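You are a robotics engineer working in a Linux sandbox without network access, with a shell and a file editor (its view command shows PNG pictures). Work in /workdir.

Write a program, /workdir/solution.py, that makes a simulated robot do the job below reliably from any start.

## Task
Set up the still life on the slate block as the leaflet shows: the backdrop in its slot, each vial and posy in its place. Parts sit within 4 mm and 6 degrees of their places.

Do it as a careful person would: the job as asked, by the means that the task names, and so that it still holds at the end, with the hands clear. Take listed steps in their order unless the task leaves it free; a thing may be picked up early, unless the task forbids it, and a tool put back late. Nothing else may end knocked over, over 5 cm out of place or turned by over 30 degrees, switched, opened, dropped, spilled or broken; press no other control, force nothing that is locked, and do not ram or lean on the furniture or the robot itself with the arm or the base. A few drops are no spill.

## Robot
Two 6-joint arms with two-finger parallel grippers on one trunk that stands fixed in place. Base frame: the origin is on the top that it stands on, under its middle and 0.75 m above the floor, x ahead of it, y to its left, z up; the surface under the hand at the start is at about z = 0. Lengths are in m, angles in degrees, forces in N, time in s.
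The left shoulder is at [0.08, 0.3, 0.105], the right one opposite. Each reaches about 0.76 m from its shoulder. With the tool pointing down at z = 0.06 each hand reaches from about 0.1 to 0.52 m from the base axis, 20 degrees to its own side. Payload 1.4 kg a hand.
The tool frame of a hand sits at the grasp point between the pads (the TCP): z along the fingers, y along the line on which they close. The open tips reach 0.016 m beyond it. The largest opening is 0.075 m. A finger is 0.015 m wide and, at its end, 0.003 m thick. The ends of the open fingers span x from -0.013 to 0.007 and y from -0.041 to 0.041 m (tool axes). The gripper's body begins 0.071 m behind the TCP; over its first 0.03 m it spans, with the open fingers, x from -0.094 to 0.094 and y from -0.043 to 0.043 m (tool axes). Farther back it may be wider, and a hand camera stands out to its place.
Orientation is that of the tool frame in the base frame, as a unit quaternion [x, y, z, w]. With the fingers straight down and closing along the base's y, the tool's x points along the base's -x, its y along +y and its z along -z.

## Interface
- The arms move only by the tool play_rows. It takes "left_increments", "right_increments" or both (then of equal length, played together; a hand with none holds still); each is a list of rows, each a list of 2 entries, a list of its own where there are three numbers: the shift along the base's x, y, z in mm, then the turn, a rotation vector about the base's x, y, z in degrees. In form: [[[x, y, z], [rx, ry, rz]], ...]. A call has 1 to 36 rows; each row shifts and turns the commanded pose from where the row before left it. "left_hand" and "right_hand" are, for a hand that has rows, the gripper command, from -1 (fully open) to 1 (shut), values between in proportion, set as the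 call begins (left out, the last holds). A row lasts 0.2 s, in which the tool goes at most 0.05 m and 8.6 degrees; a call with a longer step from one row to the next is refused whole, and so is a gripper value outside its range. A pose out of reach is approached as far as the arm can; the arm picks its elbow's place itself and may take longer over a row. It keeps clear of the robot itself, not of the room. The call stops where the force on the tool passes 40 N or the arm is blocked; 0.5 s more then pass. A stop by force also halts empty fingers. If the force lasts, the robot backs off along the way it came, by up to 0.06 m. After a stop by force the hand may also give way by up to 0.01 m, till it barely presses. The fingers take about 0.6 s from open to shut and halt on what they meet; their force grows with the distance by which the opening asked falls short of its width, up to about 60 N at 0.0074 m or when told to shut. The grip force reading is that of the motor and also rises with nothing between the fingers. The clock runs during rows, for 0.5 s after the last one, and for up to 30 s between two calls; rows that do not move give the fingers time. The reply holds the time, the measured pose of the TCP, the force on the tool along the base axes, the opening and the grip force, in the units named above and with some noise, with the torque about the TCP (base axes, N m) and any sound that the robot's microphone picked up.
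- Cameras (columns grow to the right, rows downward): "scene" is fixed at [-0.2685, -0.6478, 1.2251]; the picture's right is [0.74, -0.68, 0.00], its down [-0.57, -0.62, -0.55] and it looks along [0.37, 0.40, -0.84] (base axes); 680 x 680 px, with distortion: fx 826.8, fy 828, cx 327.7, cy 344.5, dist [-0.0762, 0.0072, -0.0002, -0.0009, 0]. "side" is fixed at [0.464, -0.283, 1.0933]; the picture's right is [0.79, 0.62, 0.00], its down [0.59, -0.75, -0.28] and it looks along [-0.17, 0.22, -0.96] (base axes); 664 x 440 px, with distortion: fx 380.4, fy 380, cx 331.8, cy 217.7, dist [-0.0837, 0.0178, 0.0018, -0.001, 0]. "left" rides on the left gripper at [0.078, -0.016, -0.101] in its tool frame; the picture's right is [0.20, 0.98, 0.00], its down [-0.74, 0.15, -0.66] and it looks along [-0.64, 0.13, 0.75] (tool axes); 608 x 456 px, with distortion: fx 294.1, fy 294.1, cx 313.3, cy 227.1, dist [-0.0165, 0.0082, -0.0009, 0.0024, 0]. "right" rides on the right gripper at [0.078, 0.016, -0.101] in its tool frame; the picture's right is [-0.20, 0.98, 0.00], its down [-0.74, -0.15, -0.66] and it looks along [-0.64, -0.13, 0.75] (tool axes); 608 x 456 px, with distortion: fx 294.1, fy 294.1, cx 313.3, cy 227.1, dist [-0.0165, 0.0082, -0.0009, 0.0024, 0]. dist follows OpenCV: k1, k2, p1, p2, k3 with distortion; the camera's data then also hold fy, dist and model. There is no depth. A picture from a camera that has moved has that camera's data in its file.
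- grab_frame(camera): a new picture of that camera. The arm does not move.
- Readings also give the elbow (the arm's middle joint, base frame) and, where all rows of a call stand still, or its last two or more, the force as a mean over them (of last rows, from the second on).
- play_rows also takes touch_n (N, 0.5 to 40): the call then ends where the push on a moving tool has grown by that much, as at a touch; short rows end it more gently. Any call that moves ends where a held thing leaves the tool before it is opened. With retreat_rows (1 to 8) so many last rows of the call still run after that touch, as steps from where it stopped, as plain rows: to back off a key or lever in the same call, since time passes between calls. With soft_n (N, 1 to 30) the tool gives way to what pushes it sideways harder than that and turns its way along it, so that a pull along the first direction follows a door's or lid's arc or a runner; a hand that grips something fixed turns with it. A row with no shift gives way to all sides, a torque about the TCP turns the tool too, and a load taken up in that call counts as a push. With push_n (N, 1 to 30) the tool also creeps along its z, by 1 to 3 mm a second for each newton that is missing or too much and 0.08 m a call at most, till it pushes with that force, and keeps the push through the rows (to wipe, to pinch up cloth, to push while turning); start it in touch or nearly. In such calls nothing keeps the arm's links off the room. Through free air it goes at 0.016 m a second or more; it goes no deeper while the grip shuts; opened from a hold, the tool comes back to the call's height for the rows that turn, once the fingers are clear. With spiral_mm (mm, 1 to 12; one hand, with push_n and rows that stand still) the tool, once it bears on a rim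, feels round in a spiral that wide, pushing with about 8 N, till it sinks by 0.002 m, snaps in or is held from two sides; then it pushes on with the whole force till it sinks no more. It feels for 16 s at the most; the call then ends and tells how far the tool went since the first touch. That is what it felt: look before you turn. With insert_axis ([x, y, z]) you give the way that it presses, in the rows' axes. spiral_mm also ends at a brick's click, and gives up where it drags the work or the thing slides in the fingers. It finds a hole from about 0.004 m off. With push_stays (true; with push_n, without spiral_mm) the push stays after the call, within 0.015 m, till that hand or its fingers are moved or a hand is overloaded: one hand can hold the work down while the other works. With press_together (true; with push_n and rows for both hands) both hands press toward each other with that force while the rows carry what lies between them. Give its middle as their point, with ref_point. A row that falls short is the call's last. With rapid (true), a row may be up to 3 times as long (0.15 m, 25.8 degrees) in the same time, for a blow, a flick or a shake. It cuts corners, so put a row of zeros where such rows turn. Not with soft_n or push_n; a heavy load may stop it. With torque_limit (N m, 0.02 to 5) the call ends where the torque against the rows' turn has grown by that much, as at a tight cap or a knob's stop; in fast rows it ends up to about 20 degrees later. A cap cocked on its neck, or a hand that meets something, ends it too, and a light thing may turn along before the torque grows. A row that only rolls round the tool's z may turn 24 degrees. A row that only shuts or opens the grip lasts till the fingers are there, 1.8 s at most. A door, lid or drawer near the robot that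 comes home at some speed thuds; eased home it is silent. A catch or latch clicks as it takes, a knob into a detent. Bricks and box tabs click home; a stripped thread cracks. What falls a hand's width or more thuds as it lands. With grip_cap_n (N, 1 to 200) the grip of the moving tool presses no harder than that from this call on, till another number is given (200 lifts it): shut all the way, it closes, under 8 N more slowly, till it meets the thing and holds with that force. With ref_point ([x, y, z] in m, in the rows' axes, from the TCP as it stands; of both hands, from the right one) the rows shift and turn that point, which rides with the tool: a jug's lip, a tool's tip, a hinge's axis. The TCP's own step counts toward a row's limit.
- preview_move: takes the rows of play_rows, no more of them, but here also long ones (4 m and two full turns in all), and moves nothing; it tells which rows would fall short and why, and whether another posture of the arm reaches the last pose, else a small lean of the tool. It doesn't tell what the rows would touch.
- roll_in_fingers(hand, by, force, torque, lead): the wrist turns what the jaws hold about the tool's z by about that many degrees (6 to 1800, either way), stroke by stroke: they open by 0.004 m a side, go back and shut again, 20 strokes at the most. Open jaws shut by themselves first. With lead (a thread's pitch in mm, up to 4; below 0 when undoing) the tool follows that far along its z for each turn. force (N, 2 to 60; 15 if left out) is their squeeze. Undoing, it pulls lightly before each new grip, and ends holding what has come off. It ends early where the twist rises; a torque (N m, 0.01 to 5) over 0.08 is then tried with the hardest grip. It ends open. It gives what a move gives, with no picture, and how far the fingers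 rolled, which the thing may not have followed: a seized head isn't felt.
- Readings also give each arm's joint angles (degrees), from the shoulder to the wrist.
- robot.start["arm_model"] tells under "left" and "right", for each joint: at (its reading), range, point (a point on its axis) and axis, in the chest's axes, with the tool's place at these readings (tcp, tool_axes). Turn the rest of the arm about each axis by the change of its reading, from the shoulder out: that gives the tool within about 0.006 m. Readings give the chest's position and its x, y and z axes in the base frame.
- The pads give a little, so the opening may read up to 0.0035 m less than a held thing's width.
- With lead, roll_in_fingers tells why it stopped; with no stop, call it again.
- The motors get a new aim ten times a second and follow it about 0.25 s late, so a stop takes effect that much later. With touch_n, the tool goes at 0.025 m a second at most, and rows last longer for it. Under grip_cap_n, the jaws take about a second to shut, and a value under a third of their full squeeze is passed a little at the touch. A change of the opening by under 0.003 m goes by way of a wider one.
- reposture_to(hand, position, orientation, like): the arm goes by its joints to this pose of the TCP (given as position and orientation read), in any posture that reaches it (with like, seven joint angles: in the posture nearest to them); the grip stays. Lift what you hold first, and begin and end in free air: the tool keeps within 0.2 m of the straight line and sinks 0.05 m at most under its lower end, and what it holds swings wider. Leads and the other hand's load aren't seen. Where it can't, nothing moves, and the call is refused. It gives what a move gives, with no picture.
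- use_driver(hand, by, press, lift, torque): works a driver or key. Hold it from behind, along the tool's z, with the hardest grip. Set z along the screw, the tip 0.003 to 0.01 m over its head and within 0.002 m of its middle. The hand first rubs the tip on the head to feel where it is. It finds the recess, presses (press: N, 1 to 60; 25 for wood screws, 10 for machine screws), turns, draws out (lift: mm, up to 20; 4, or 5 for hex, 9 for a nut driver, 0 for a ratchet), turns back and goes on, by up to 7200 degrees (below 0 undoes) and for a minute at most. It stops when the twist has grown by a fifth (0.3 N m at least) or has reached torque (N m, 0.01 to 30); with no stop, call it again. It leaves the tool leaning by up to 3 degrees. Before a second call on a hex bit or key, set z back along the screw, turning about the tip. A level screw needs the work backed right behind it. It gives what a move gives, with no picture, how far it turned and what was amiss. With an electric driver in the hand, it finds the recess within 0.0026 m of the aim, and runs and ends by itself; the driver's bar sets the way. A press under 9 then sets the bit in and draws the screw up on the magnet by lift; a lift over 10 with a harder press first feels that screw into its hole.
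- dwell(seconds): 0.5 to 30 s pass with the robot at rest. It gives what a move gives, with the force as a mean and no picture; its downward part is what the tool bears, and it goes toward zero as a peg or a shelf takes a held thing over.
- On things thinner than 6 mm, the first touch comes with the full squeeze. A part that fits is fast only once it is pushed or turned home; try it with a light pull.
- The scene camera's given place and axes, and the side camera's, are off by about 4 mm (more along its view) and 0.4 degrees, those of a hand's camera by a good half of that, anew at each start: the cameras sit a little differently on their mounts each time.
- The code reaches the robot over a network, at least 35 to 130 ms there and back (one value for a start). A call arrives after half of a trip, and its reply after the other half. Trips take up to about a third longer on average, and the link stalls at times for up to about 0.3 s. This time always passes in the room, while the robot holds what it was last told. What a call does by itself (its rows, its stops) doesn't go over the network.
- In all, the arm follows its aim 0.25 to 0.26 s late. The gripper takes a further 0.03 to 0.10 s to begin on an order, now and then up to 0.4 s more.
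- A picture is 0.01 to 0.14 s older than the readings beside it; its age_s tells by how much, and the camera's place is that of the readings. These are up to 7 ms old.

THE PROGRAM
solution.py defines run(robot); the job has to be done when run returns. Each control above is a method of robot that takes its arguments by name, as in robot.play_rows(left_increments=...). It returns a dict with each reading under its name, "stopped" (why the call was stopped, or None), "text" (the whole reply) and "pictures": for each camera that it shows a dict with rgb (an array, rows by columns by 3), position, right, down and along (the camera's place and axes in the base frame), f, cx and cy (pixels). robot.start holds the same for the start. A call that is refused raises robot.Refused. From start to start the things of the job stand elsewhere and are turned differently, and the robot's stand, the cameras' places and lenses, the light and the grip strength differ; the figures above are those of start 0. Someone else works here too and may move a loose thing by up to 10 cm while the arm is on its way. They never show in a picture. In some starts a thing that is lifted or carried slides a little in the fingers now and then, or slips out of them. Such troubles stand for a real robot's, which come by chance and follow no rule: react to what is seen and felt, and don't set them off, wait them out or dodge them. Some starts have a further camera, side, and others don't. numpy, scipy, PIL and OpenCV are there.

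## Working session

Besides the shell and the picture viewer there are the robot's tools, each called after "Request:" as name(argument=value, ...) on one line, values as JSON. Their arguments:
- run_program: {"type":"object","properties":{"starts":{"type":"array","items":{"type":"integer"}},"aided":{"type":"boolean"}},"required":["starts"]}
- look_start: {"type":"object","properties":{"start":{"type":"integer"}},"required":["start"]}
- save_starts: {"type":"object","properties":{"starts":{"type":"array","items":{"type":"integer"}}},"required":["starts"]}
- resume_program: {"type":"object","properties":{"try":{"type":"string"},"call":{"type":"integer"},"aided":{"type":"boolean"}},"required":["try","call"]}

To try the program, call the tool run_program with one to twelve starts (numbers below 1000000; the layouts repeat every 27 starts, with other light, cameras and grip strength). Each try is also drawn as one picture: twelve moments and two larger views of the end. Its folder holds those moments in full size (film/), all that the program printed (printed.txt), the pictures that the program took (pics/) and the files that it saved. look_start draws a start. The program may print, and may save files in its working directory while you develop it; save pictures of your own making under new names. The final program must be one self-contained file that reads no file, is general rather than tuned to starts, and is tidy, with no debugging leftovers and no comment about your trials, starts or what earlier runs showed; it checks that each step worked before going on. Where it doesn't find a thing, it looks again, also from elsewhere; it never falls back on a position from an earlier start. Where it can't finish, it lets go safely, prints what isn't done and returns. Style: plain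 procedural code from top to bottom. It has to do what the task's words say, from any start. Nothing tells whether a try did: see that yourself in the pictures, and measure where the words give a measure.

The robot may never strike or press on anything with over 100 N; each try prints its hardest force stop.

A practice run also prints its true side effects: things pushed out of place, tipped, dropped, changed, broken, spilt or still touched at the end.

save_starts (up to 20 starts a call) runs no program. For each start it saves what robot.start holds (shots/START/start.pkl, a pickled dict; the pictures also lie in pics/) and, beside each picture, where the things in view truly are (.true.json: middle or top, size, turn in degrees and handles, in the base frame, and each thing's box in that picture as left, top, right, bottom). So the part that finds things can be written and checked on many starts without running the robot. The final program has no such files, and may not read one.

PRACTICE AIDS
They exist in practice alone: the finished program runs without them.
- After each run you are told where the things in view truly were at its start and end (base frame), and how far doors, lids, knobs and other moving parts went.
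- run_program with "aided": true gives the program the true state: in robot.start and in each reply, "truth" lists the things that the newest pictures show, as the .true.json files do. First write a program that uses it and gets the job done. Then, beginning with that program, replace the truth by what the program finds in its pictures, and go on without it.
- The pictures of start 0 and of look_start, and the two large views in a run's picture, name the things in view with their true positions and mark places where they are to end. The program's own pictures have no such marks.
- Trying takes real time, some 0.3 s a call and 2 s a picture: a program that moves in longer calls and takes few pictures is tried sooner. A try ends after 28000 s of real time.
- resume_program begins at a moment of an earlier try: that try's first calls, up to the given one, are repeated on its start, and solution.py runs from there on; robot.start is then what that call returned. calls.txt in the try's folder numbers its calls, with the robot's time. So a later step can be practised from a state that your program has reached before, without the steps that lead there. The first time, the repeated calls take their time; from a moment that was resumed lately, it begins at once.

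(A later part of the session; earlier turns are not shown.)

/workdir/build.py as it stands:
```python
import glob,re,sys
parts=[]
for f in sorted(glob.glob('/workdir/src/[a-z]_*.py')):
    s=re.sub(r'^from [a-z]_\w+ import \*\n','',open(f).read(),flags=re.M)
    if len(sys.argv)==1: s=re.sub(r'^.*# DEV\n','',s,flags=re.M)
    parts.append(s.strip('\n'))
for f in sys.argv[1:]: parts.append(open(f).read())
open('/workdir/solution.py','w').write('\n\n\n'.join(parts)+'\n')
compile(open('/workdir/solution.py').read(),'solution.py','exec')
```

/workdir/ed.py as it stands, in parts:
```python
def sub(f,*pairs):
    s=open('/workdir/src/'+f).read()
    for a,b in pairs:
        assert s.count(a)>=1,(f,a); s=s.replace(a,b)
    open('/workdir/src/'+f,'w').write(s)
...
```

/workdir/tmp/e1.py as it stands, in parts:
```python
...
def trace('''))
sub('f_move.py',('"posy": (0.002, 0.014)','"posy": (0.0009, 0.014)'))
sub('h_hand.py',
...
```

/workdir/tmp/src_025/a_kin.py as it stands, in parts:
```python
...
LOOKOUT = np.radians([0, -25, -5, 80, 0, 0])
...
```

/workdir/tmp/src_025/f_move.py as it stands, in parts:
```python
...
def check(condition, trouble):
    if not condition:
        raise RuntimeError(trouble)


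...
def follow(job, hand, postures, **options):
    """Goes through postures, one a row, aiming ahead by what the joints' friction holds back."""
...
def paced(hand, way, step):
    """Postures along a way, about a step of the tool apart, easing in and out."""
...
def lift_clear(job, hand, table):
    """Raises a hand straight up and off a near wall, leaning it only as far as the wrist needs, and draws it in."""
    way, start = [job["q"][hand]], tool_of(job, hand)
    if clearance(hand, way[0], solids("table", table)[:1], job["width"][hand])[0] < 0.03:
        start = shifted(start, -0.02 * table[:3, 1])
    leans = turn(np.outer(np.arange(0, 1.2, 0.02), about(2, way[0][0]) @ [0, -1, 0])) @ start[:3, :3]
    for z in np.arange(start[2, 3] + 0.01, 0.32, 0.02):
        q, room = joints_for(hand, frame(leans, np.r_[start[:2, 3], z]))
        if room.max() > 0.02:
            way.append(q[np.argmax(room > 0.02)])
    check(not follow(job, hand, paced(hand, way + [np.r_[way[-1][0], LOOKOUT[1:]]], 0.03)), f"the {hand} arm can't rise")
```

```bash
cd /workdir && cat src/a_kin.py src/b_cam.py src/g_map.py
```

```text
import itertools

import cv2
import numpy as np
from scipy.linalg import block_diag
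from scipy.spatial.transform import Rotation

# ---------------------------------------------------------------- frames

UP = np.array([0.0, 0.0, 1.0])
RANDOM = np.random.default_rng(0)


def unit(v):
    v = np.asarray(v, float)
    return v / (np.linalg.norm(v, axis=-1, keepdims=True) + 1e-12)


def turn(vector):
    return Rotation.from_rotvec(vector).as_matrix()


def turn_vector(matrix):
    return Rotation.from_matrix(matrix).as_rotvec()


def frame(rotation=np.eye(3), position=(0, 0, 0)):
    rotation, position = np.asarray(rotation, float), np.asarray(position, float)
    out = np.zeros(np.broadcast_shapes(rotation.shape[:-2], position.shape[:-1]) + (4, 4))
    out[..., :3, :3], out[..., :3, 3], out[..., 3, 3] = rotation, position, 1
    return out


def flat_frame(x, y, yaw, z=0.0):
    return frame(about(2, yaw), (x, y, z))


def inverse(pose):
    back = np.swapaxes(pose[..., :3, :3], -1, -2)
    return frame(back, -(back @ pose[..., :3, 3:])[..., 0])


def apply(pose, points):
    return np.asarray(points, float) @ pose[:3, :3].T + pose[:3, 3]


def shifted(pose, offset):
    return frame(pose[..., :3, :3], pose[..., :3, 3] + offset)


def nudge(six):
    """The pose for a shift and a rotation vector (..., 6)."""
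    six = np.asarray(six, float)
    return frame(turn(six[..., 3:]), six[..., :3])


def six_of(pose):
    return np.concatenate([pose[..., :3, 3], turn_vector(pose[..., :3, :3])], -1)


def adjoint(pose):
    """Takes a small shift and turn from the pose's own axes to those that it is given in."""
    rotation = pose[:3, :3]
    return np.block([[rotation, np.cross(pose[:3, 3], rotation.T).T], [np.zeros((3, 3)), rotation]])


def about(axis, angle):
    """Rotation matrices about a coordinate axis, for any array of angles."""
    angle = np.asarray(angle, float)
    i, j = (axis + 1) % 3, (axis + 2) % 3
    out = np.zeros(angle.shape + (3, 3))
    out[..., axis, axis] = 1
    out[..., i, i] = out[..., j, j] = np.cos(angle)
    out[..., j, i] = np.sin(angle)
    out[..., i, j] = -out[..., j, i]
    return out


def yaw_of(vector):
    return np.arctan2(vector[1], vector[0])


def wrap(angle):
    return (angle + np.pi) % (2 * np.pi) - np.pi


# ---------------------------------------------------------------- arm kinematics

HANDS = ("left", "right")
OTHER = {"left": "right", "right": "left"}
FOOT = {"left": np.array([0.06, 0.3, 0.0]), "right": np.array([0.06, -0.3, 0.0])}
JOINT_AXIS = (2, 1, 1, 1, 2, 0)
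LINK = np.array([[0.02, 0, 0.105], [0, 0, 0.264], [0.245, 0, 0.06], [0.074, 0, 0], [0, 0, 0], [0.1663, 0, -0.044]])
TOOL_AXES = np.array([[0, 0, 1.0], [0, 1, 0], [-1, 0, 0]])
JOINT_LOW = np.radians([-146, -88, -88, -88, -84, -118])
JOINT_HIGH = np.radians([146, 118, 85, 88, 84, 118])
JOINT_LEVER = np.array([0.45, 0.45, 0.4, 0.3, 0.25, 0.18])
PARKED = {hand: np.radians([0, -35, 8, 70, 0, 0]) for hand in HANDS}
LOOKOUT = np.radians([0, -25, -5, 80, 0, 0])

# How each arm's foot and joints are off from their readings, as far as the pictures have shown it.
STAND = {hand: np.eye(4) for hand in HANDS}
JOINT_OFFSET = {hand: np.zeros(6) for hand in HANDS}


def chain(hand, q):
    """Each link's rotation and origin, and the tool's pose, for joint angles q (..., 6)."""
    q = np.asarray(q, float)
    rotation, point = STAND[hand][:3, :3], apply(STAND[hand], FOOT[hand]) + np.zeros(q.shape[:-1] + (3,))
    rotations, points = [], []
    for k in range(6):
        rotation = rotation @ about(JOINT_AXIS[k], q[..., k])
        rotations.append(rotation)
        points.append(point)
        point = point + rotation @ LINK[k]
    return rotations, points, frame(rotation @ TOOL_AXES, point)


def tool_pose(hand, q):
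    return chain(hand, q)[2]


def joints_for(hand, pose):
    """Joint angles for tool poses (..., 4, 4) and the room left to the nearest limit (below 0: out of reach)."""
    pose = inverse(STAND[hand]) @ pose
    flange = pose[..., :3, :3] @ TOOL_AXES.T
    wrist = pose[..., :3, 3] - flange @ LINK[5] - FOOT[hand]
    q1 = np.arctan2(wrist[..., 1], wrist[..., 0])
    local = about(2, -q1) @ flange
    pitch = np.arctan2(-local[..., 2, 0], local[..., 0, 0])
    q5 = np.arcsin(np.clip(local[..., 1, 0], -1, 1))
    q6 = np.arctan2(-local[..., 1, 2], local[..., 1, 1])
    out = np.hypot(wrist[..., 0], wrist[..., 1]) - LINK[0, 0] - LINK[3, 0] * np.cos(pitch)
    high = wrist[..., 2] - LINK[0, 2] + LINK[3, 0] * np.sin(pitch)
    upper, fore = LINK[1, 2], np.linalg.norm(LINK[2])
    cosine = (out ** 2 + high ** 2 - upper ** 2 - fore ** 2) / (2 * upper * fore)
    bend = np.arccos(np.clip(cosine, -1, 1))
    q2 = np.arctan2(out, high) - np.arctan2(fore * np.sin(bend), upper + fore * np.cos(bend))
    q3 = bend - np.arctan2(LINK[2, 0], LINK[2, 2])
    q = np.stack([q1, q2, q3, wrap(pitch - q2 - q3), q5, q6], -1)
    low, high = JOINT_LOW + np.maximum(JOINT_OFFSET[hand], 0), JOINT_HIGH + np.minimum(JOINT_OFFSET[hand], 0)
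    room = np.minimum(np.minimum(q - low, high - q).min(-1), (bend - 0.3) / 3)
    return q, room
from a_kin import *
# ---------------------------------------------------------------- cameras

MOUNT = {"left": nudge([0.0782, -0.0162, -0.101, -0.5996, -0.4877, 1.3039]),
         "right": nudge([0.0782, 0.0162, -0.101, -0.515, -0.6322, 1.69])}
VIEW_NUMBERS = itertools.count()


def make_view(name, picture):
    axes = np.array([picture["right"], picture["down"], picture["along"]], float).T
    return {"name": name, "number": next(VIEW_NUMBERS), "rgb": np.array(picture["rgb"], np.uint8),
            "f": np.array([picture["f"], picture.get("fy", picture["f"])], float),
            "c": np.array([picture["cx"], picture["cy"]], float),
            "dist": np.array(picture.get("dist", np.zeros(5)), float),
            "read": frame(turn(turn_vector(axes)), picture["position"]),
            "pose": frame(turn(turn_vector(axes)), picture["position"])}


def pixels(view, local):
    """Pixels of points given in the camera's frame; far outside the picture for what it cannot see."""
    depth = np.maximum(local[..., 2], 1e-6)
    x, y = np.clip(local[..., 0] / depth, -20, 20), np.clip(local[..., 1] / depth, -20, 20)
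    k1, k2, p1, p2, k3 = view["dist"].tolist()
    (fx, fy), (cx, cy) = view["f"].tolist(), view["c"].tolist()
    r2 = np.minimum(x * x + y * y, 2.5)
    gain = 1 + r2 * (k1 + r2 * (k2 + r2 * k3)) + 2 * (p1 * y + p2 * x)
    return np.stack([(x * gain + p2 * r2) * fx + cx, (y * gain + p1 * r2) * fy + cy], -1)


def project(view, points):
    return pixels(view, apply(inverse(view["pose"]), points))


def sample(image, uv):
    """Bilinear samples of an image at pixels (..., 2); zero outside."""
    flat = np.asarray(uv, np.float32).reshape(-1, 2)
    padded = np.zeros((-(-max(len(flat), 1) // 512) * 512, 2), np.float32)
    padded[:len(flat)] = flat
    out = cv2.remap(image, padded.reshape(-1, 512, 2), None, cv2.INTER_LINEAR)
    return out.reshape((-1,) + image.shape[2:])[:len(flat)].reshape(np.shape(uv)[:-1] + image.shape[2:])
from d_see import *
from f_move import *
# ---------------------------------------------------------------- one estimate of arms, cameras and things

# What is unknown of an arm: its joints' offsets, play and sag, its camera's mount and its foot.
ARM_DOUBT = 0.001 * np.array([9, 9, 9, 45, 45, 45, 2, 1, 1, 1, 1, 1.3, 0.01, 1.3, 1, 12, 10, 4, 0.01, 3, 1, 2, 2, 2,
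                              2.2, 2.2, 2.2, 3.5, 3.5, 3.5, 6, 4, 4, 8, 12, 7])
MOUNT_PART, STAND_PART = slice(24, 30), slice(30, 36)
FIXED_CAMERA_DOUBT = np.array([0.004, 0.004, 0.007, 0.007, 0.007, 0.007])
HAND_VIEW_DOUBT = np.array([0.0004] * 3 + [0.0015] * 3)
RESTING_DOUBT = {"block": (0.01, 0.01, 1e-5, 1e-5, 1e-5, 0.06), "board": (0.01, 0.01, 0.0005, 0.02, 0.002, 0.08),
                 "vial": (0.01, 0.01, 0.0003, 0.002, 0.002, 1e-5), "lying": (0.001, 0.01, 0.01, 0.06, 0.025, 1e-5)}
# How a part may stand in its opening: in any way, and when it has sunk home.
SEATED_DOUBT = {"board": (0.0015, 0.0005, 0.003, 0.035, 0.03, 0.003), "vial": (0.0005, 0.0005, 0.003, 0.01, 0.01, 1e-5),
                "posy": (0.001, 0.001, 0.0015, 0.03, 0.03, 1e-5)}
HOME_DOUBT = {"board": (0.0006, 0.0005, 0.0005, 0.035, 0.004, 0.003), "vial": (0.0005, 0.0005, 0.0008, 0.01, 0.01, 1e-5),
              "posy": SEATED_DOUBT["posy"]}
LEAST_COLOUR = {"vial": 0.08, "posy": 0.2}


def new_unknowns(job, doubt):
    doubt, first = np.array(doubt, float), len(job["value"])
    job["value"], job["doubt"] = np.r_[job["value"], 0 * doubt], np.r_[job["doubt"], doubt]
    job["spread"] = block_diag(job["spread"], np.diag(doubt ** 2))
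    return first + np.arange(len(doubt))


def expect(job, name, pose, doubt=None, hinge=np.eye(4)):
    """From now on the thing is taken to be near this pose: resting on the table, or within a doubt about a hinge."""
    if doubt is None:
        doubt = RESTING_DOUBT[kind_of(name) if stands(pose) else "lying"]
        hinge = frame(position=POSY_HEAD * UP if name in POSIES else middle_of(name))
    job["world"][name] = pose
    job["spots"][name] = {"pose": pose, "hinge": hinge, "index": new_unknowns(job, doubt)}


def spot_pose(job, spot):
    return spot["pose"] @ spot["hinge"] @ nudge(job["value"][spot["index"]]) @ inverse(spot["hinge"])


def camera_pose(view, values):
    name = view["name"]
    if name not in HANDS:
        return view["read"] @ nudge(values)
    foot = frame(position=FOOT[name])
    tool = motor_pose(name, view["angles"] + joint_error(name, view["angles"], view["trend"], values))
    mount = view["mount"] @ nudge(values[..., MOUNT_PART] + values[..., len(ARM_DOUBT):])
    return foot @ nudge(values[..., STAND_PART]) @ inverse(foot) @ tool @ mount


def take_view(job, name, picture=None):
    view = make_view(name, picture or job["robot"].grab_frame(camera=name)["pictures"][name])
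    view["index"] = job["index"][name]
    view["gripped"] = {part: job["width"][hand] for hand, (part, _) in job["held"].items()}
    view["in hand"], view["seated"] = job["held"].get(name, [None])[0], set(job["done"])
    if name in HANDS:
        view["index"] = np.r_[view["index"], new_unknowns(job, HAND_VIEW_DOUBT)]
        view["angles"], view["trend"] = motor_angles(name, view["read"] @ inverse(MOUNT[name])), job["trend"][name]
        view["mount"] = MOUNT[name]
    values = job["value"][view["index"]]
    view["pose"] = camera_pose(view, values)
    view["slopes"] = six_of(inverse(view["pose"]) @ camera_pose(view, values + 1e-6 * np.eye(len(values)))).T / 1e-6
    mask_robot(view, job["q"], job["width"], MOUNT[name] @ nudge(values[MOUNT_PART]) if name in HANDS else None)
    for old in job["views"][:-40]:
        del old["rgb"], old["free"]
    job["views"] = job["views"][-40:] + [view]
    return view


def slopes_of(view, spot, seen):
    """How a thing's pose before a camera changes with the unknowns, and which these are."""
    return np.hstack([adjoint(spot["hinge"]), -adjoint(inverse(seen)) @ view["slopes"]]), np.r_[spot["index"], view["index"]]


def blockers_for(job, names):
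    return [solid for other, pose in job["world"].items() if other not in (*names, "table", "unseen") for solid in solids(other, pose)]


def lookalikes_of(job, name):
    """What a posy's stem can be mistaken for: the other stems, and the orange vial unless it stands in that."""
    others = [other for other in (*POSIES, "orange") if name in POSIES and other in job["world"]
              and np.linalg.norm((job["world"][other] - job["world"][name])[:3, 3]) > 0.02]
    return [solid for other in others for solid in solids(other, job["world"][other])]


def sight(job, view, name):
    """Looks for a thing where it is expected: 1 if it is there (and noted), -1 if not, 0 if the view can't tell."""
    spot, pose, blockers = job["spots"][name], job["world"][name], blockers_for(job, [name])
    slopes, index = slopes_of(view, spot, inverse(view["pose"]) @ pose)
    spread = slopes @ job["spread"][np.ix_(index, index)] @ slopes.T + np.diag([0.0005] * 3 + [0.003] * 3) ** 2
    local = apply(inverse(view["pose"]) @ pose, middle_of(name))
    edge_on = name == view["in hand"] == "board"
    if edge_on or local[2] < 0.3 * np.linalg.norm(local) or match([view], name, pose[None], 0.004)[1][0] < 0.1:
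        return 0
    starts = [(pose, 6)] + [(pose, 14)] * (name == view["in hand"])
    if np.sqrt(np.trace(spread[:3, :3])) * view["f"][0] / local[2] > 2:
        starts.append((search([view], name, pose[None], 2 * np.linalg.cholesky(spread), gap=0.008)[0], 6))
    fits = [fit(view, name, pose, 4 * spread, blockers, lookalikes_of(job, name), *start) for start in starts]
    found = max(fits, key=lambda result: result["hits"] * result["share"])
    job.setdefault("log", []).append((name, view, found))  # DEV
    if found["visible"] < (15 if name in COLUMN else 25 if found["share"] > 0.75 else 50):
        return int(name in POSIES and colour_shares([view], name, pose, blockers).sum() > 0.5)
    if found["share"] < 0.55:
        return -1 if found["share"] < 0.4 else 0
    seen = inverse(view["pose"]) @ found["pose"]
    depth = np.r_[local @ seen[:3, :3] * {"vial": 0.03, "posy": 0.15}.get(kind_of(name), 0.003), 0, 0, 0]
    nod = adjoint(frame(position=middle_of(name)))[:, 3:] @ np.cross(unit(local) @ seen[:3, :3], UP) * 0.1 * (name in COLUMN)
    flaws = adjoint(frame(position=middle_of(name))) * ([0.1] * 3 + [8 if name in COLUMN else 1] * 3) * local[2] / view["f"][0]
    noise = np.outer(depth, depth) + np.outer(nod, nod) + flaws @ flaws.T
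    weight = found["information"] @ np.linalg.inv(np.eye(6) + noise @ found["information"])
    job["sightings"].append({"view": view, "spot": spot, "seen": seen, "weight": weight, "rest": found["rest"],
                             "hits": found["hits"], "trust": 1.0})
    job["sightings"][-1]["name"] = name  # DEV
    return 1


def adjust(job):
    """Solves for all unknowns so that they best explain all sightings; those that don't agree lose their trust."""
    value = job["value"]
    for round_ in range(3):
        matrix, pull = np.diag(job["doubt"] ** -2), value / job["doubt"] ** 2
        for note in job["sightings"]:
            view, spot = note["view"], note["spot"]
            if "slopes" not in note:
                note["slopes"], note["index"] = slopes_of(view, spot, note["seen"])
            miss = note["slopes"] @ value[note["index"]]
            if "rgb" in view:
                note["base"] = six_of(inverse(view["pose"] @ note["seen"]) @ spot_pose(job, spot)) + note["rest"] - miss
            miss = miss + note["base"]
            if round_:
                note["trust"] = 1 / (1 + miss @ note["weight"] @ miss / 16)
            weighted = note["trust"] * note["slopes"].T @ note["weight"]
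            matrix[np.ix_(note["index"], note["index"])] += weighted @ note["slopes"]
            pull[note["index"]] += weighted @ miss
        value -= np.linalg.solve(matrix, pull)
        for view in job["views"]:
            view["pose"] = camera_pose(view, value[view["index"]])
    job["spread"] = np.linalg.inv(matrix)
    job["world"].update({name: spot_pose(job, spot) for name, spot in job["spots"].items()})
    for hand in HANDS:
        foot = frame(position=FOOT[hand])
        STAND[hand] = foot @ nudge(arm_values(job, hand)[STAND_PART]) @ inverse(foot)
        JOINT_OFFSET[hand] = arm_values(job, hand)[:6]
    take_readings(job, job["reply"])


def within(job, name, doubt):
    """Whether the pictures allow that a thing is within this smaller doubt of where it was expected."""
    index = job["spots"][name]["index"]
    offset = job["value"][index]
    return offset @ np.linalg.solve(job["spread"][np.ix_(index, index)] + np.diag(doubt) ** 2, offset) < 12


def narrow(job, name, doubt):
    job["doubt"][job["spots"][name]["index"]] = doubt
    adjust(job)


def astray(job, note, name):
    """Whether a sighting disagrees with all else, and by more than a flaw in the picture could cause."""
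    view, points = note["view"], outline_points(job, name)
    seen = apply(view["pose"] @ note["seen"] @ inverse(job["world"][name]), points)
    return (note["trust"] < 0.12 and np.median(np.linalg.norm(seen - points, axis=1)) > 0.003
            and np.median(np.linalg.norm(project(view, seen) - project(view, points), axis=1)) > 2)


def look(job, camera):
    """Takes a picture and tells for each thing whether it is where it is expected."""
    view = take_view(job, camera)
    verdicts = {name: sight(job, view, name) for name in job["spots"]}
    if 1 in verdicts.values():
        adjust(job)
    for note in job["sightings"]:
        for name in verdicts:
            if note["view"] is view and note["spot"] is job["spots"][name] and astray(job, note, name):
                verdicts[name] = -1
    return verdicts


def glance(job, cameras, sought=None):
    """Tells how far these cameras agree that the sought thing is there; any other thing that has gone is a trouble."""
    verdicts = [look(job, camera) for camera in cameras]
    totals = {name: sum(verdict[name] for verdict in verdicts) for name in job["spots"]}
    missed = [name for name in totals if totals[name] < 0 and name != sought]
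    verdicts += [look(job, camera) for camera in job["fixed"] if missed and camera not in cameras]
    gone = [name for name in missed if sum(verdict[name] for verdict in verdicts) < 0]
    for name in gone:
        del job["spots"][name]
    check(not gone, "no longer seen where it was: " + ", ".join(map(title_of, gone)))
    return totals.get(sought)


def try_pose(job, name, views, pose, doubt=None):
    """How well the views bear out a thing in a pose (0 if too few do, -1 if they don't), and the job as it would then stand."""
    trial = dict(job, world=dict(job["world"]), spots=dict(job["spots"]), sightings=[])
    expect(trial, name, pose, doubt)
    if name == "block":
        trial["world"].update({part: place_of(part, pose) for part in job["done"]})
    if name == "board" and doubt is None:
        trial["world"]["holder"] = holder_of(pose)
    verdicts = [sight(trial, view, name) for view in views]
    if name in COLUMN:
        fitted = {note["view"]["number"]: note["view"]["pose"] @ note["seen"] for note in trial["sightings"]}
        blockers = blockers_for(trial, [name])
        shares = np.concatenate([colour_shares([view], name, fitted.get(view["number"], pose), blockers) for view in views])
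        if shares.sum() <= LEAST_COLOUR[kind_of(name)] * len(shares):
            return -1, trial
    votes = list({view["number"] if view["name"] in HANDS else view["name"]: verdict
                  for view, verdict in zip(views, verdicts) if verdict}.values())
    log("    try", name, (pose[:3, 3] * 1000).round(), pose[:3, 2], verdicts)  # DEV
    if not votes or sum(votes) < 0:
        return -1, trial
    job["hunches"][name] = apply(pose, middle_of(name))
    if sum(votes) == 0 or votes.count(1) < (1 if pose is job["world"].get(name) else 2):
        return 0, trial
    hits = sum(note["hits"] for note in trial["sightings"])
    return max(hits, doubt is not None) * votes.count(1) / len(votes), trial


def find(job, name, views, more=()):
    """Searches the views for a thing anywhere on the table or in further poses; the one whose outline fits best counts."""
    trials = [try_pose(job, name, views, pose, doubt) for pose, doubt in more]
    for pose in itertools.islice(find_anywhere(views, name, job["world"]["table"]), 3):
        trials.append(try_pose(job, name, views, pose))
        merit, best = max(trials, key=lambda trial: trial[0])
        if merit >= 0:
            break
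    if merit > 0:
        job.update(best, sightings=job["sightings"] + best["sightings"])
        adjust(job)
    return merit > 0


def viewpoints(job, hand, names, points, near, far):
    """Postures from which a hand's camera sees these points of things: the postures, the eyes and the share in sight."""
    count, middle = 12000, np.mean(points, 0)
    along = unit(RANDOM.normal(size=(count, 3)))
    along[:, 2] = -abs(along[:, 2])
    right = unit(np.cross(RANDOM.normal(size=(count, 3)), along))
    axes = np.stack([right, np.cross(along, right), along], -1)
    cameras = frame(axes @ about(1, RANDOM.uniform(-0.4, 0.4, count)) @ about(0, RANDOM.uniform(-0.45, -0.25, count)),
                    middle - along * RANDOM.uniform(near, far, (count, 1)))
    q, room = joints_for(hand, cameras @ inverse(MOUNT[hand]))
    q, cameras = q[room > 0.06][:1500], cameras[room > 0.06][:1500]
    if len(q):
        clear = clearance(hand, q, obstacles_for(job, hand, berth=0.06 if job["held"] else 0.035), job["width"][hand]) > 0.03
        q, cameras = q[clear], cameras[clear]
    eyes = cameras[:, :3, 3]
    x, y, z = np.moveaxis((points - eyes[:, None]) @ cameras[:, :3, :3], -1, 0)
    in_picture = (abs(x) < 0.93 * z) & (y > -0.7 * z) & (y < np.maximum(-0.2 * z, abs(x) - 0.45 * z))
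    unhidden = in_sight(eyes[:, None], points, blockers_for(job, names) + body_solids(hand, job["q"][OTHER[hand]]))
    return q, eyes, (in_picture & unhidden & stands_out(eyes[:, None], points, lookalikes_of(job, names[0]))).mean(1)


def outline_points(job, name):
    points = np.vstack([stroke_[0] for stroke_ in rough_outline(name)])
    return apply(job["world"][name], points[points[:, 2] < (0.125 if name in POSIES else 1)])


def free_hands(job):
    return [hand for hand in HANDS if hand not in job["held"]]


def doubt_at(job, name, point):
    """The covariance of a point of a thing, in the base's axes; height counts less."""
    spot = job["spots"][name]
    slopes = np.diag([1, 1, 0.5]) @ job["world"][name][:3, :3] @ adjoint(shifted(spot["hinge"], -point))[:3]
    return slopes @ job["spread"][np.ix_(spot["index"], spot["index"])] @ slopes.T


def view_closely(job, name, doubt):
    """Brings a free hand's camera near a part, to look across the way in which it is in doubt; lists the hand that went."""
    base, points = VIAL_OF.get(name, "block"), outline_points(job, name)
    if name != base and np.linalg.norm(off_place(job, name)) < 0.15:
        points = np.vstack([points, outline_points(job, base)[::3]])
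    options = []
    for hand, (near, far) in itertools.product(free_hands(job), ((0.16, 0.38), (0.38, 0.65))):
        q, eyes, share = viewpoints(job, hand, [name, base], points, near, far)
        offsets = eyes - points.mean(0)
        merit = (3 * share - 2 * (unit(offsets) @ doubt * unit(offsets)).sum(1) / np.trace(doubt) - 3 * np.linalg.norm(offsets, axis=1)
                 - (name in COLUMN) * unit(offsets)[:, 2] ** 2 - 0.3 * np.linalg.norm((q - job["q"][hand]) * JOINT_LEVER, axis=1))
        options += [(merit[k] + RANDOM.uniform(0, 0.2), hand, q[k]) for k in np.flatnonzero(share > 0.4)]
    if not options:
        return []
    _, hand, posture = max(options, key=lambda option: option[0])
    return [hand] if try_travel(job, hand, posture) else []


def inspect(job, name, point, wanted):
    """Looks at a part, also from nearer, till a point of it is known to so many metres; above 0 if it is where expected."""
    middle = apply(job["world"][name], middle_of(name))
    cameras = [camera for camera in free_hands(job) + job["fixed"] + list(job["held"])
               if camera not in HANDS or unit(apply(inverse(tool_of(job, camera) @ MOUNT[camera]), middle))[2] > 0.55]
    verdict = glance(job, cameras, name)
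    for _ in range(2 if wanted > 0.0015 else 4):
        doubt = doubt_at(job, name, point)
        log("    inspect", name, verdict, np.sqrt(np.linalg.eigvalsh(doubt)[-1]).round(4))  # DEV
        if verdict < 1 or np.linalg.eigvalsh(doubt)[-1] > wanted ** 2:
            verdict += glance(job, view_closely(job, name, doubt), name)
    return verdict


def off_place(job, name):
    return apply(job["world"][name], middle_of(name)) - apply(place_of(name, job["world"]["block"]), middle_of(name))


def survey(job):
    """Finds the table and all things from high up, looking again from elsewhere for those not seen at first."""
    for camera in job["fixed"]:
        take_view(job, camera, job["robot"].start["pictures"][camera])
    table = find_table(job["views"])[0]
    for hand in HANDS:
        lift_clear(job, hand, table)
    for hand, inward in zip(HANDS, (-1, 1)):
        set_fingers(job, hand, 0.03, 1)
        for angle in (1.2, 0.6, 0.0):
            try_travel(job, hand, LOOKOUT + inward * np.array([angle, 0, 0, 0, 0, 1.7]))
            for camera in [hand] + job["fixed"] * (angle > 1):
                take_view(job, camera)
    job["world"]["unseen"] = np.eye(4)
    for round_ in range(9):
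        if find_all(job):
            job["world"]["rest"] = find_rest(job["views"], [job["world"][name] for name in POSIES])
            del job["world"]["unseen"]
            return
        hunches = [point for name, point in job["hunches"].items() if name not in job["spots"]]
        look_around(job, hunches[0] if hunches and round_ % 3 < 2 else None)
    check(False, "not found: " + ", ".join(name for name in THINGS if name not in job["world"]))


def find_all(job):
    views, fixed = job["views"], [view for view in job["views"] if view["name"] not in HANDS]
    job["world"]["table"] = find_table(views)[0]
    if "block" not in job["spots"] and not (find(job, "block", fixed) and anchor(job, views) or find(job, "block", views)):
        return False
    job["world"]["table"] = find_table(views)[0]
    job["world"]["leaflet"] = next(find_anywhere(views, "leaflet", job["world"]["table"]))
    return all([name in job["spots"] or find(job, name, views) for name in THINGS])


def anchor(job, views):
    for view in views:
        if view["name"] in HANDS and sight(job, view, "block") > 0:
            adjust(job)
    return True


def look_around(job, near=None):
    """More pictures of the table, or of the part of it near a point, with both hands and the fixed cameras."""
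    for hand in 2 * free_hands(job):
        if near is None:
            point = FOOT[hand] + RANDOM.uniform((0.1, -0.3, 0), (0.5, 0.3, 0))
        else:
            point = (near + RANDOM.normal(0, 0.05, 3)) * [1, 1, 0]
        q, eyes, share = viewpoints(job, hand, THINGS, point[None] + 0.04 * UP, 0.3, 0.6)
        if len(q) and try_travel(job, hand, q[np.argmax(share + unit(eyes - point)[:, 2])]):
            look(job, hand)
    for camera in job["fixed"]:
        look(job, camera)


def calibrate(job):
    """Views the block and the board from very different postures, which shows how each arm is off."""
    for hand in HANDS:
        used = [job["q"][hand]]
        for name in ("block", "board", "block", "block", "orange", "block", "teal", "block", "block"):
            for near, far in ((0.2, 0.33), (0.3, 0.5)):
                q, _, share = viewpoints(job, hand, [name], outline_points(job, name), near + 0.06 * (name == "board"), far)
                q = q[share > 0.65]
                if len(q) > 15:
                    apart = np.linalg.norm((q[:, None] - np.array(used)) * [1, 1, 1, 1, 1, 0.6], axis=2)
                    used.append(q[np.argmax(apart.min(1) - 0.25 * apart[:, -1])])
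                    try_travel(job, hand, used[-1])
                    if -1 in look(job, hand).values():
                        glance(job, job["fixed"] + [hand])
                    break
        park(job, hand)
    job["sightings"] = []
    expect(job, "block", job["world"]["block"], [1e-5] * 6)
    for view in job["views"]:
        for name in THINGS:
            sight(job, view, name)
    adjust(job)
    for name in ("table", "leaflet", "rest"):
        job["world"][name] = search(job["views"], name, job["world"][name][None], np.diag([0.02, 0.02, 0, 0, 0, 0.05]))[0]
    job["world"]["holder"] = holder_of(job["world"]["board"])
    job["calibrated"] = True
    save(job, "cal")  # DEV


def begin(robot):
    job = {"robot": robot, "fixed": [name for name in robot.start["pictures"] if name not in HANDS],
           "value": np.zeros(0), "doubt": np.zeros(0), "spread": np.zeros((0, 0)), "index": {},
           "views": [], "sightings": [], "spots": {}, "world": {}, "held": {}, "exit": {}, "done": set(), "mishaps": 0,
           "straightened": dict.fromkeys(THINGS, 0), "hunches": {}, "unconfirmed": set(), "calibrated": False,
           "grip known": False, "grip shown": False, "adrift": set(), "read": {}, "q": {}, "width": {},
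           "trend": {hand: np.zeros(6) for hand in HANDS}, "droop": {hand: np.zeros(6) for hand in HANDS}}
    for hand in HANDS:
        STAND[hand], JOINT_OFFSET[hand] = np.eye(4), np.zeros(6)
        job["index"][hand] = new_unknowns(job, ARM_DOUBT)
    for camera in job["fixed"]:
        job["index"][camera] = new_unknowns(job, FIXED_CAMERA_DOUBT)
    take_readings(job, robot.start)
    job["aim"] = dict(job["read"])
    return job
```

```bash
cd /workdir && python - <<'E'
from ed import *
sub('f_move.py',('''    check(not follow(job, hand, paced(hand, way + [np.r_[way[-1][0], LOOKOUT[1:]]], 0.03)), f"the {hand} arm can't rise")''','''    return not follow(job, hand, paced(hand, way + [np.r_[way[-1][0], LOOKOUT[1:]]], 0.03))'''),
('''"""Raises a hand straight up and off a near wall, leaning it only as far as the wrist needs, and draws it in."""''','''"""Raises a hand straight up and off a near wall, leaning it only as the wrist needs, and draws it in; tells whether it got there."""'''))
sub('g_map.py',('''        lift_clear(job, hand, table)
''','''        check(any(lift_clear(job, hand, table) for _ in range(3)), f"the {hand} arm can't rise")
'''))
E
python build.py dev.py; (OMP_NUM_THREADS=1 timeout 570 python fake.py 0 > tmp/f0.txt 2>&1 & OMP_NUM_THREADS=1 timeout 570 python fake.py 1 > tmp/f1.txt 2>&1; wait); cat tmp/f0.txt tmp/f1.txt | cut -c15-170; cat tmp/chk.py
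```

```text
 is set up. 0 0 clock 969 pics 263 cpu 39 plans 13 set() MB 114
 is set up. 1 2 clock 841 pics 259 cpu 47 plans 13 set() MB 116
 is set up. 0 4 clock 886 pics 266 cpu 49 plans 12 set() MB 176
 is set up. 2 6 clock 1061 pics 298 cpu 67 plans 14 set() MB 178
 is set up. 0 8 clock 823 pics 246 cpu 27 plans 11 set() MB 178
 is set up. 1 10 clock 800 pics 240 cpu 33 plans 10 set() MB 178
 is set up. 0 12 clock 955 pics 287 cpu 36 plans 13 set() MB 180
 is set up. 0 14 clock 844 pics 264 cpu 32 plans 11 set() MB 180
 is set up. 1 16 clock 883 pics 271 cpu 32 plans 13 set() MB 180
 is set up. 0 18 clock 869 pics 239 cpu 21 plans 10 set() MB 180
 is set up. 0 20 clock 909 pics 285 cpu 32 plans 13 set() MB 180
 is set up. 0 23 clock 828 pics 244 cpu 24 plans 11 set() MB 180
 is set up. 2 25 clock 818 pics 245 cpu 55 plans 11 set() MB 180
 is set up. 8 1 clock 979 pics 306 cpu 113 plans 15 set() MB 114
 is set up. 0 3 clock 897 pics 258 cpu 46 plans 12 set() MB 119
 is set up. 1 5 clock 987 pics 272 cpu 43 plans 13 {'(RuntimeError("the green vial doesn\'t go into its place"), [\'work_on\', \'bring\', \'set_in\'], \'\')
 is set up. 0 7 clock 921 pics 278 cpu 53 plans 13 set() MB 123
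 is set up. 0 9 clock 881 pics 266 cpu 28 plans 12 set() MB 123
 is set up. 0 11 clock 878 pics 244 cpu 24 plans 10 set() MB 181
 is set up. 0 13 clock 827 pics 267 cpu 30 plans 13 set() MB 181
 is set up. 4 15 clock 886 pics 263 cpu 49 plans 12 set() MB 181
 is set up. 0 17 clock 942 pics 276 cpu 33 plans 12 set() MB 182
 is set up. 0 19 clock 909 pics 281 cpu 28 plans 13 set() MB 182
 is set up. 2 21 clock 905 pics 285 cpu 55 plans 13 set() MB 182
import sys,re,numpy as np
# stdin: "truly, at the end" lines
for line in sys.stdin:
    if 'middle' not in line: continue
    T={m[0].strip():(np.array(eval(m[1])),float(m[2])) for m in re.findall(r'(?:: |; )([a-z ]+) middle (\[[^\]]*\]), turned (-?[\d.]+)',line)}
    b,yaw=T['slate block']; c,s=np.cos(np.radians(yaw)),np.sin(np.radians(yaw)); R=np.array([[c,s,0],[-s,c,0],[0,0,1]])
    G={'backdrop board':(0,31,103),'short glass vial':(65,-18,21),'medium glass vial':(-65,-18,29),'tall glass vial':(0,-18,37),'pink dried posy':(65,-18,103),'yellow dried posy':(-65,-18,103),'teal dried posy':(0,-18,103)}
    print(line[:6],' '.join('%s %.1f'%(n.split()[0],np.linalg.norm(R@(T[n][0]-b)*1000-G[n])) for n in G if n in T))
```

```bash
cd /workdir && python build.py && python tmp/unused.py; grep -n "DEV\|log(\|traceback\|open(" solution.py | head; wc -l solution.py; cp solution.py tmp/final_026.py; cp -r src tmp/src_026
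```

```text
unused ['run']
dups []
2353 146 3
392:        return np.log(rgb + 12) @ np.array(CONTRASTS[key], np.float32)
775:    tone = np.einsum("nsc,nc->ns", np.log(rgb + 12), weights)
2353 solution.py
```

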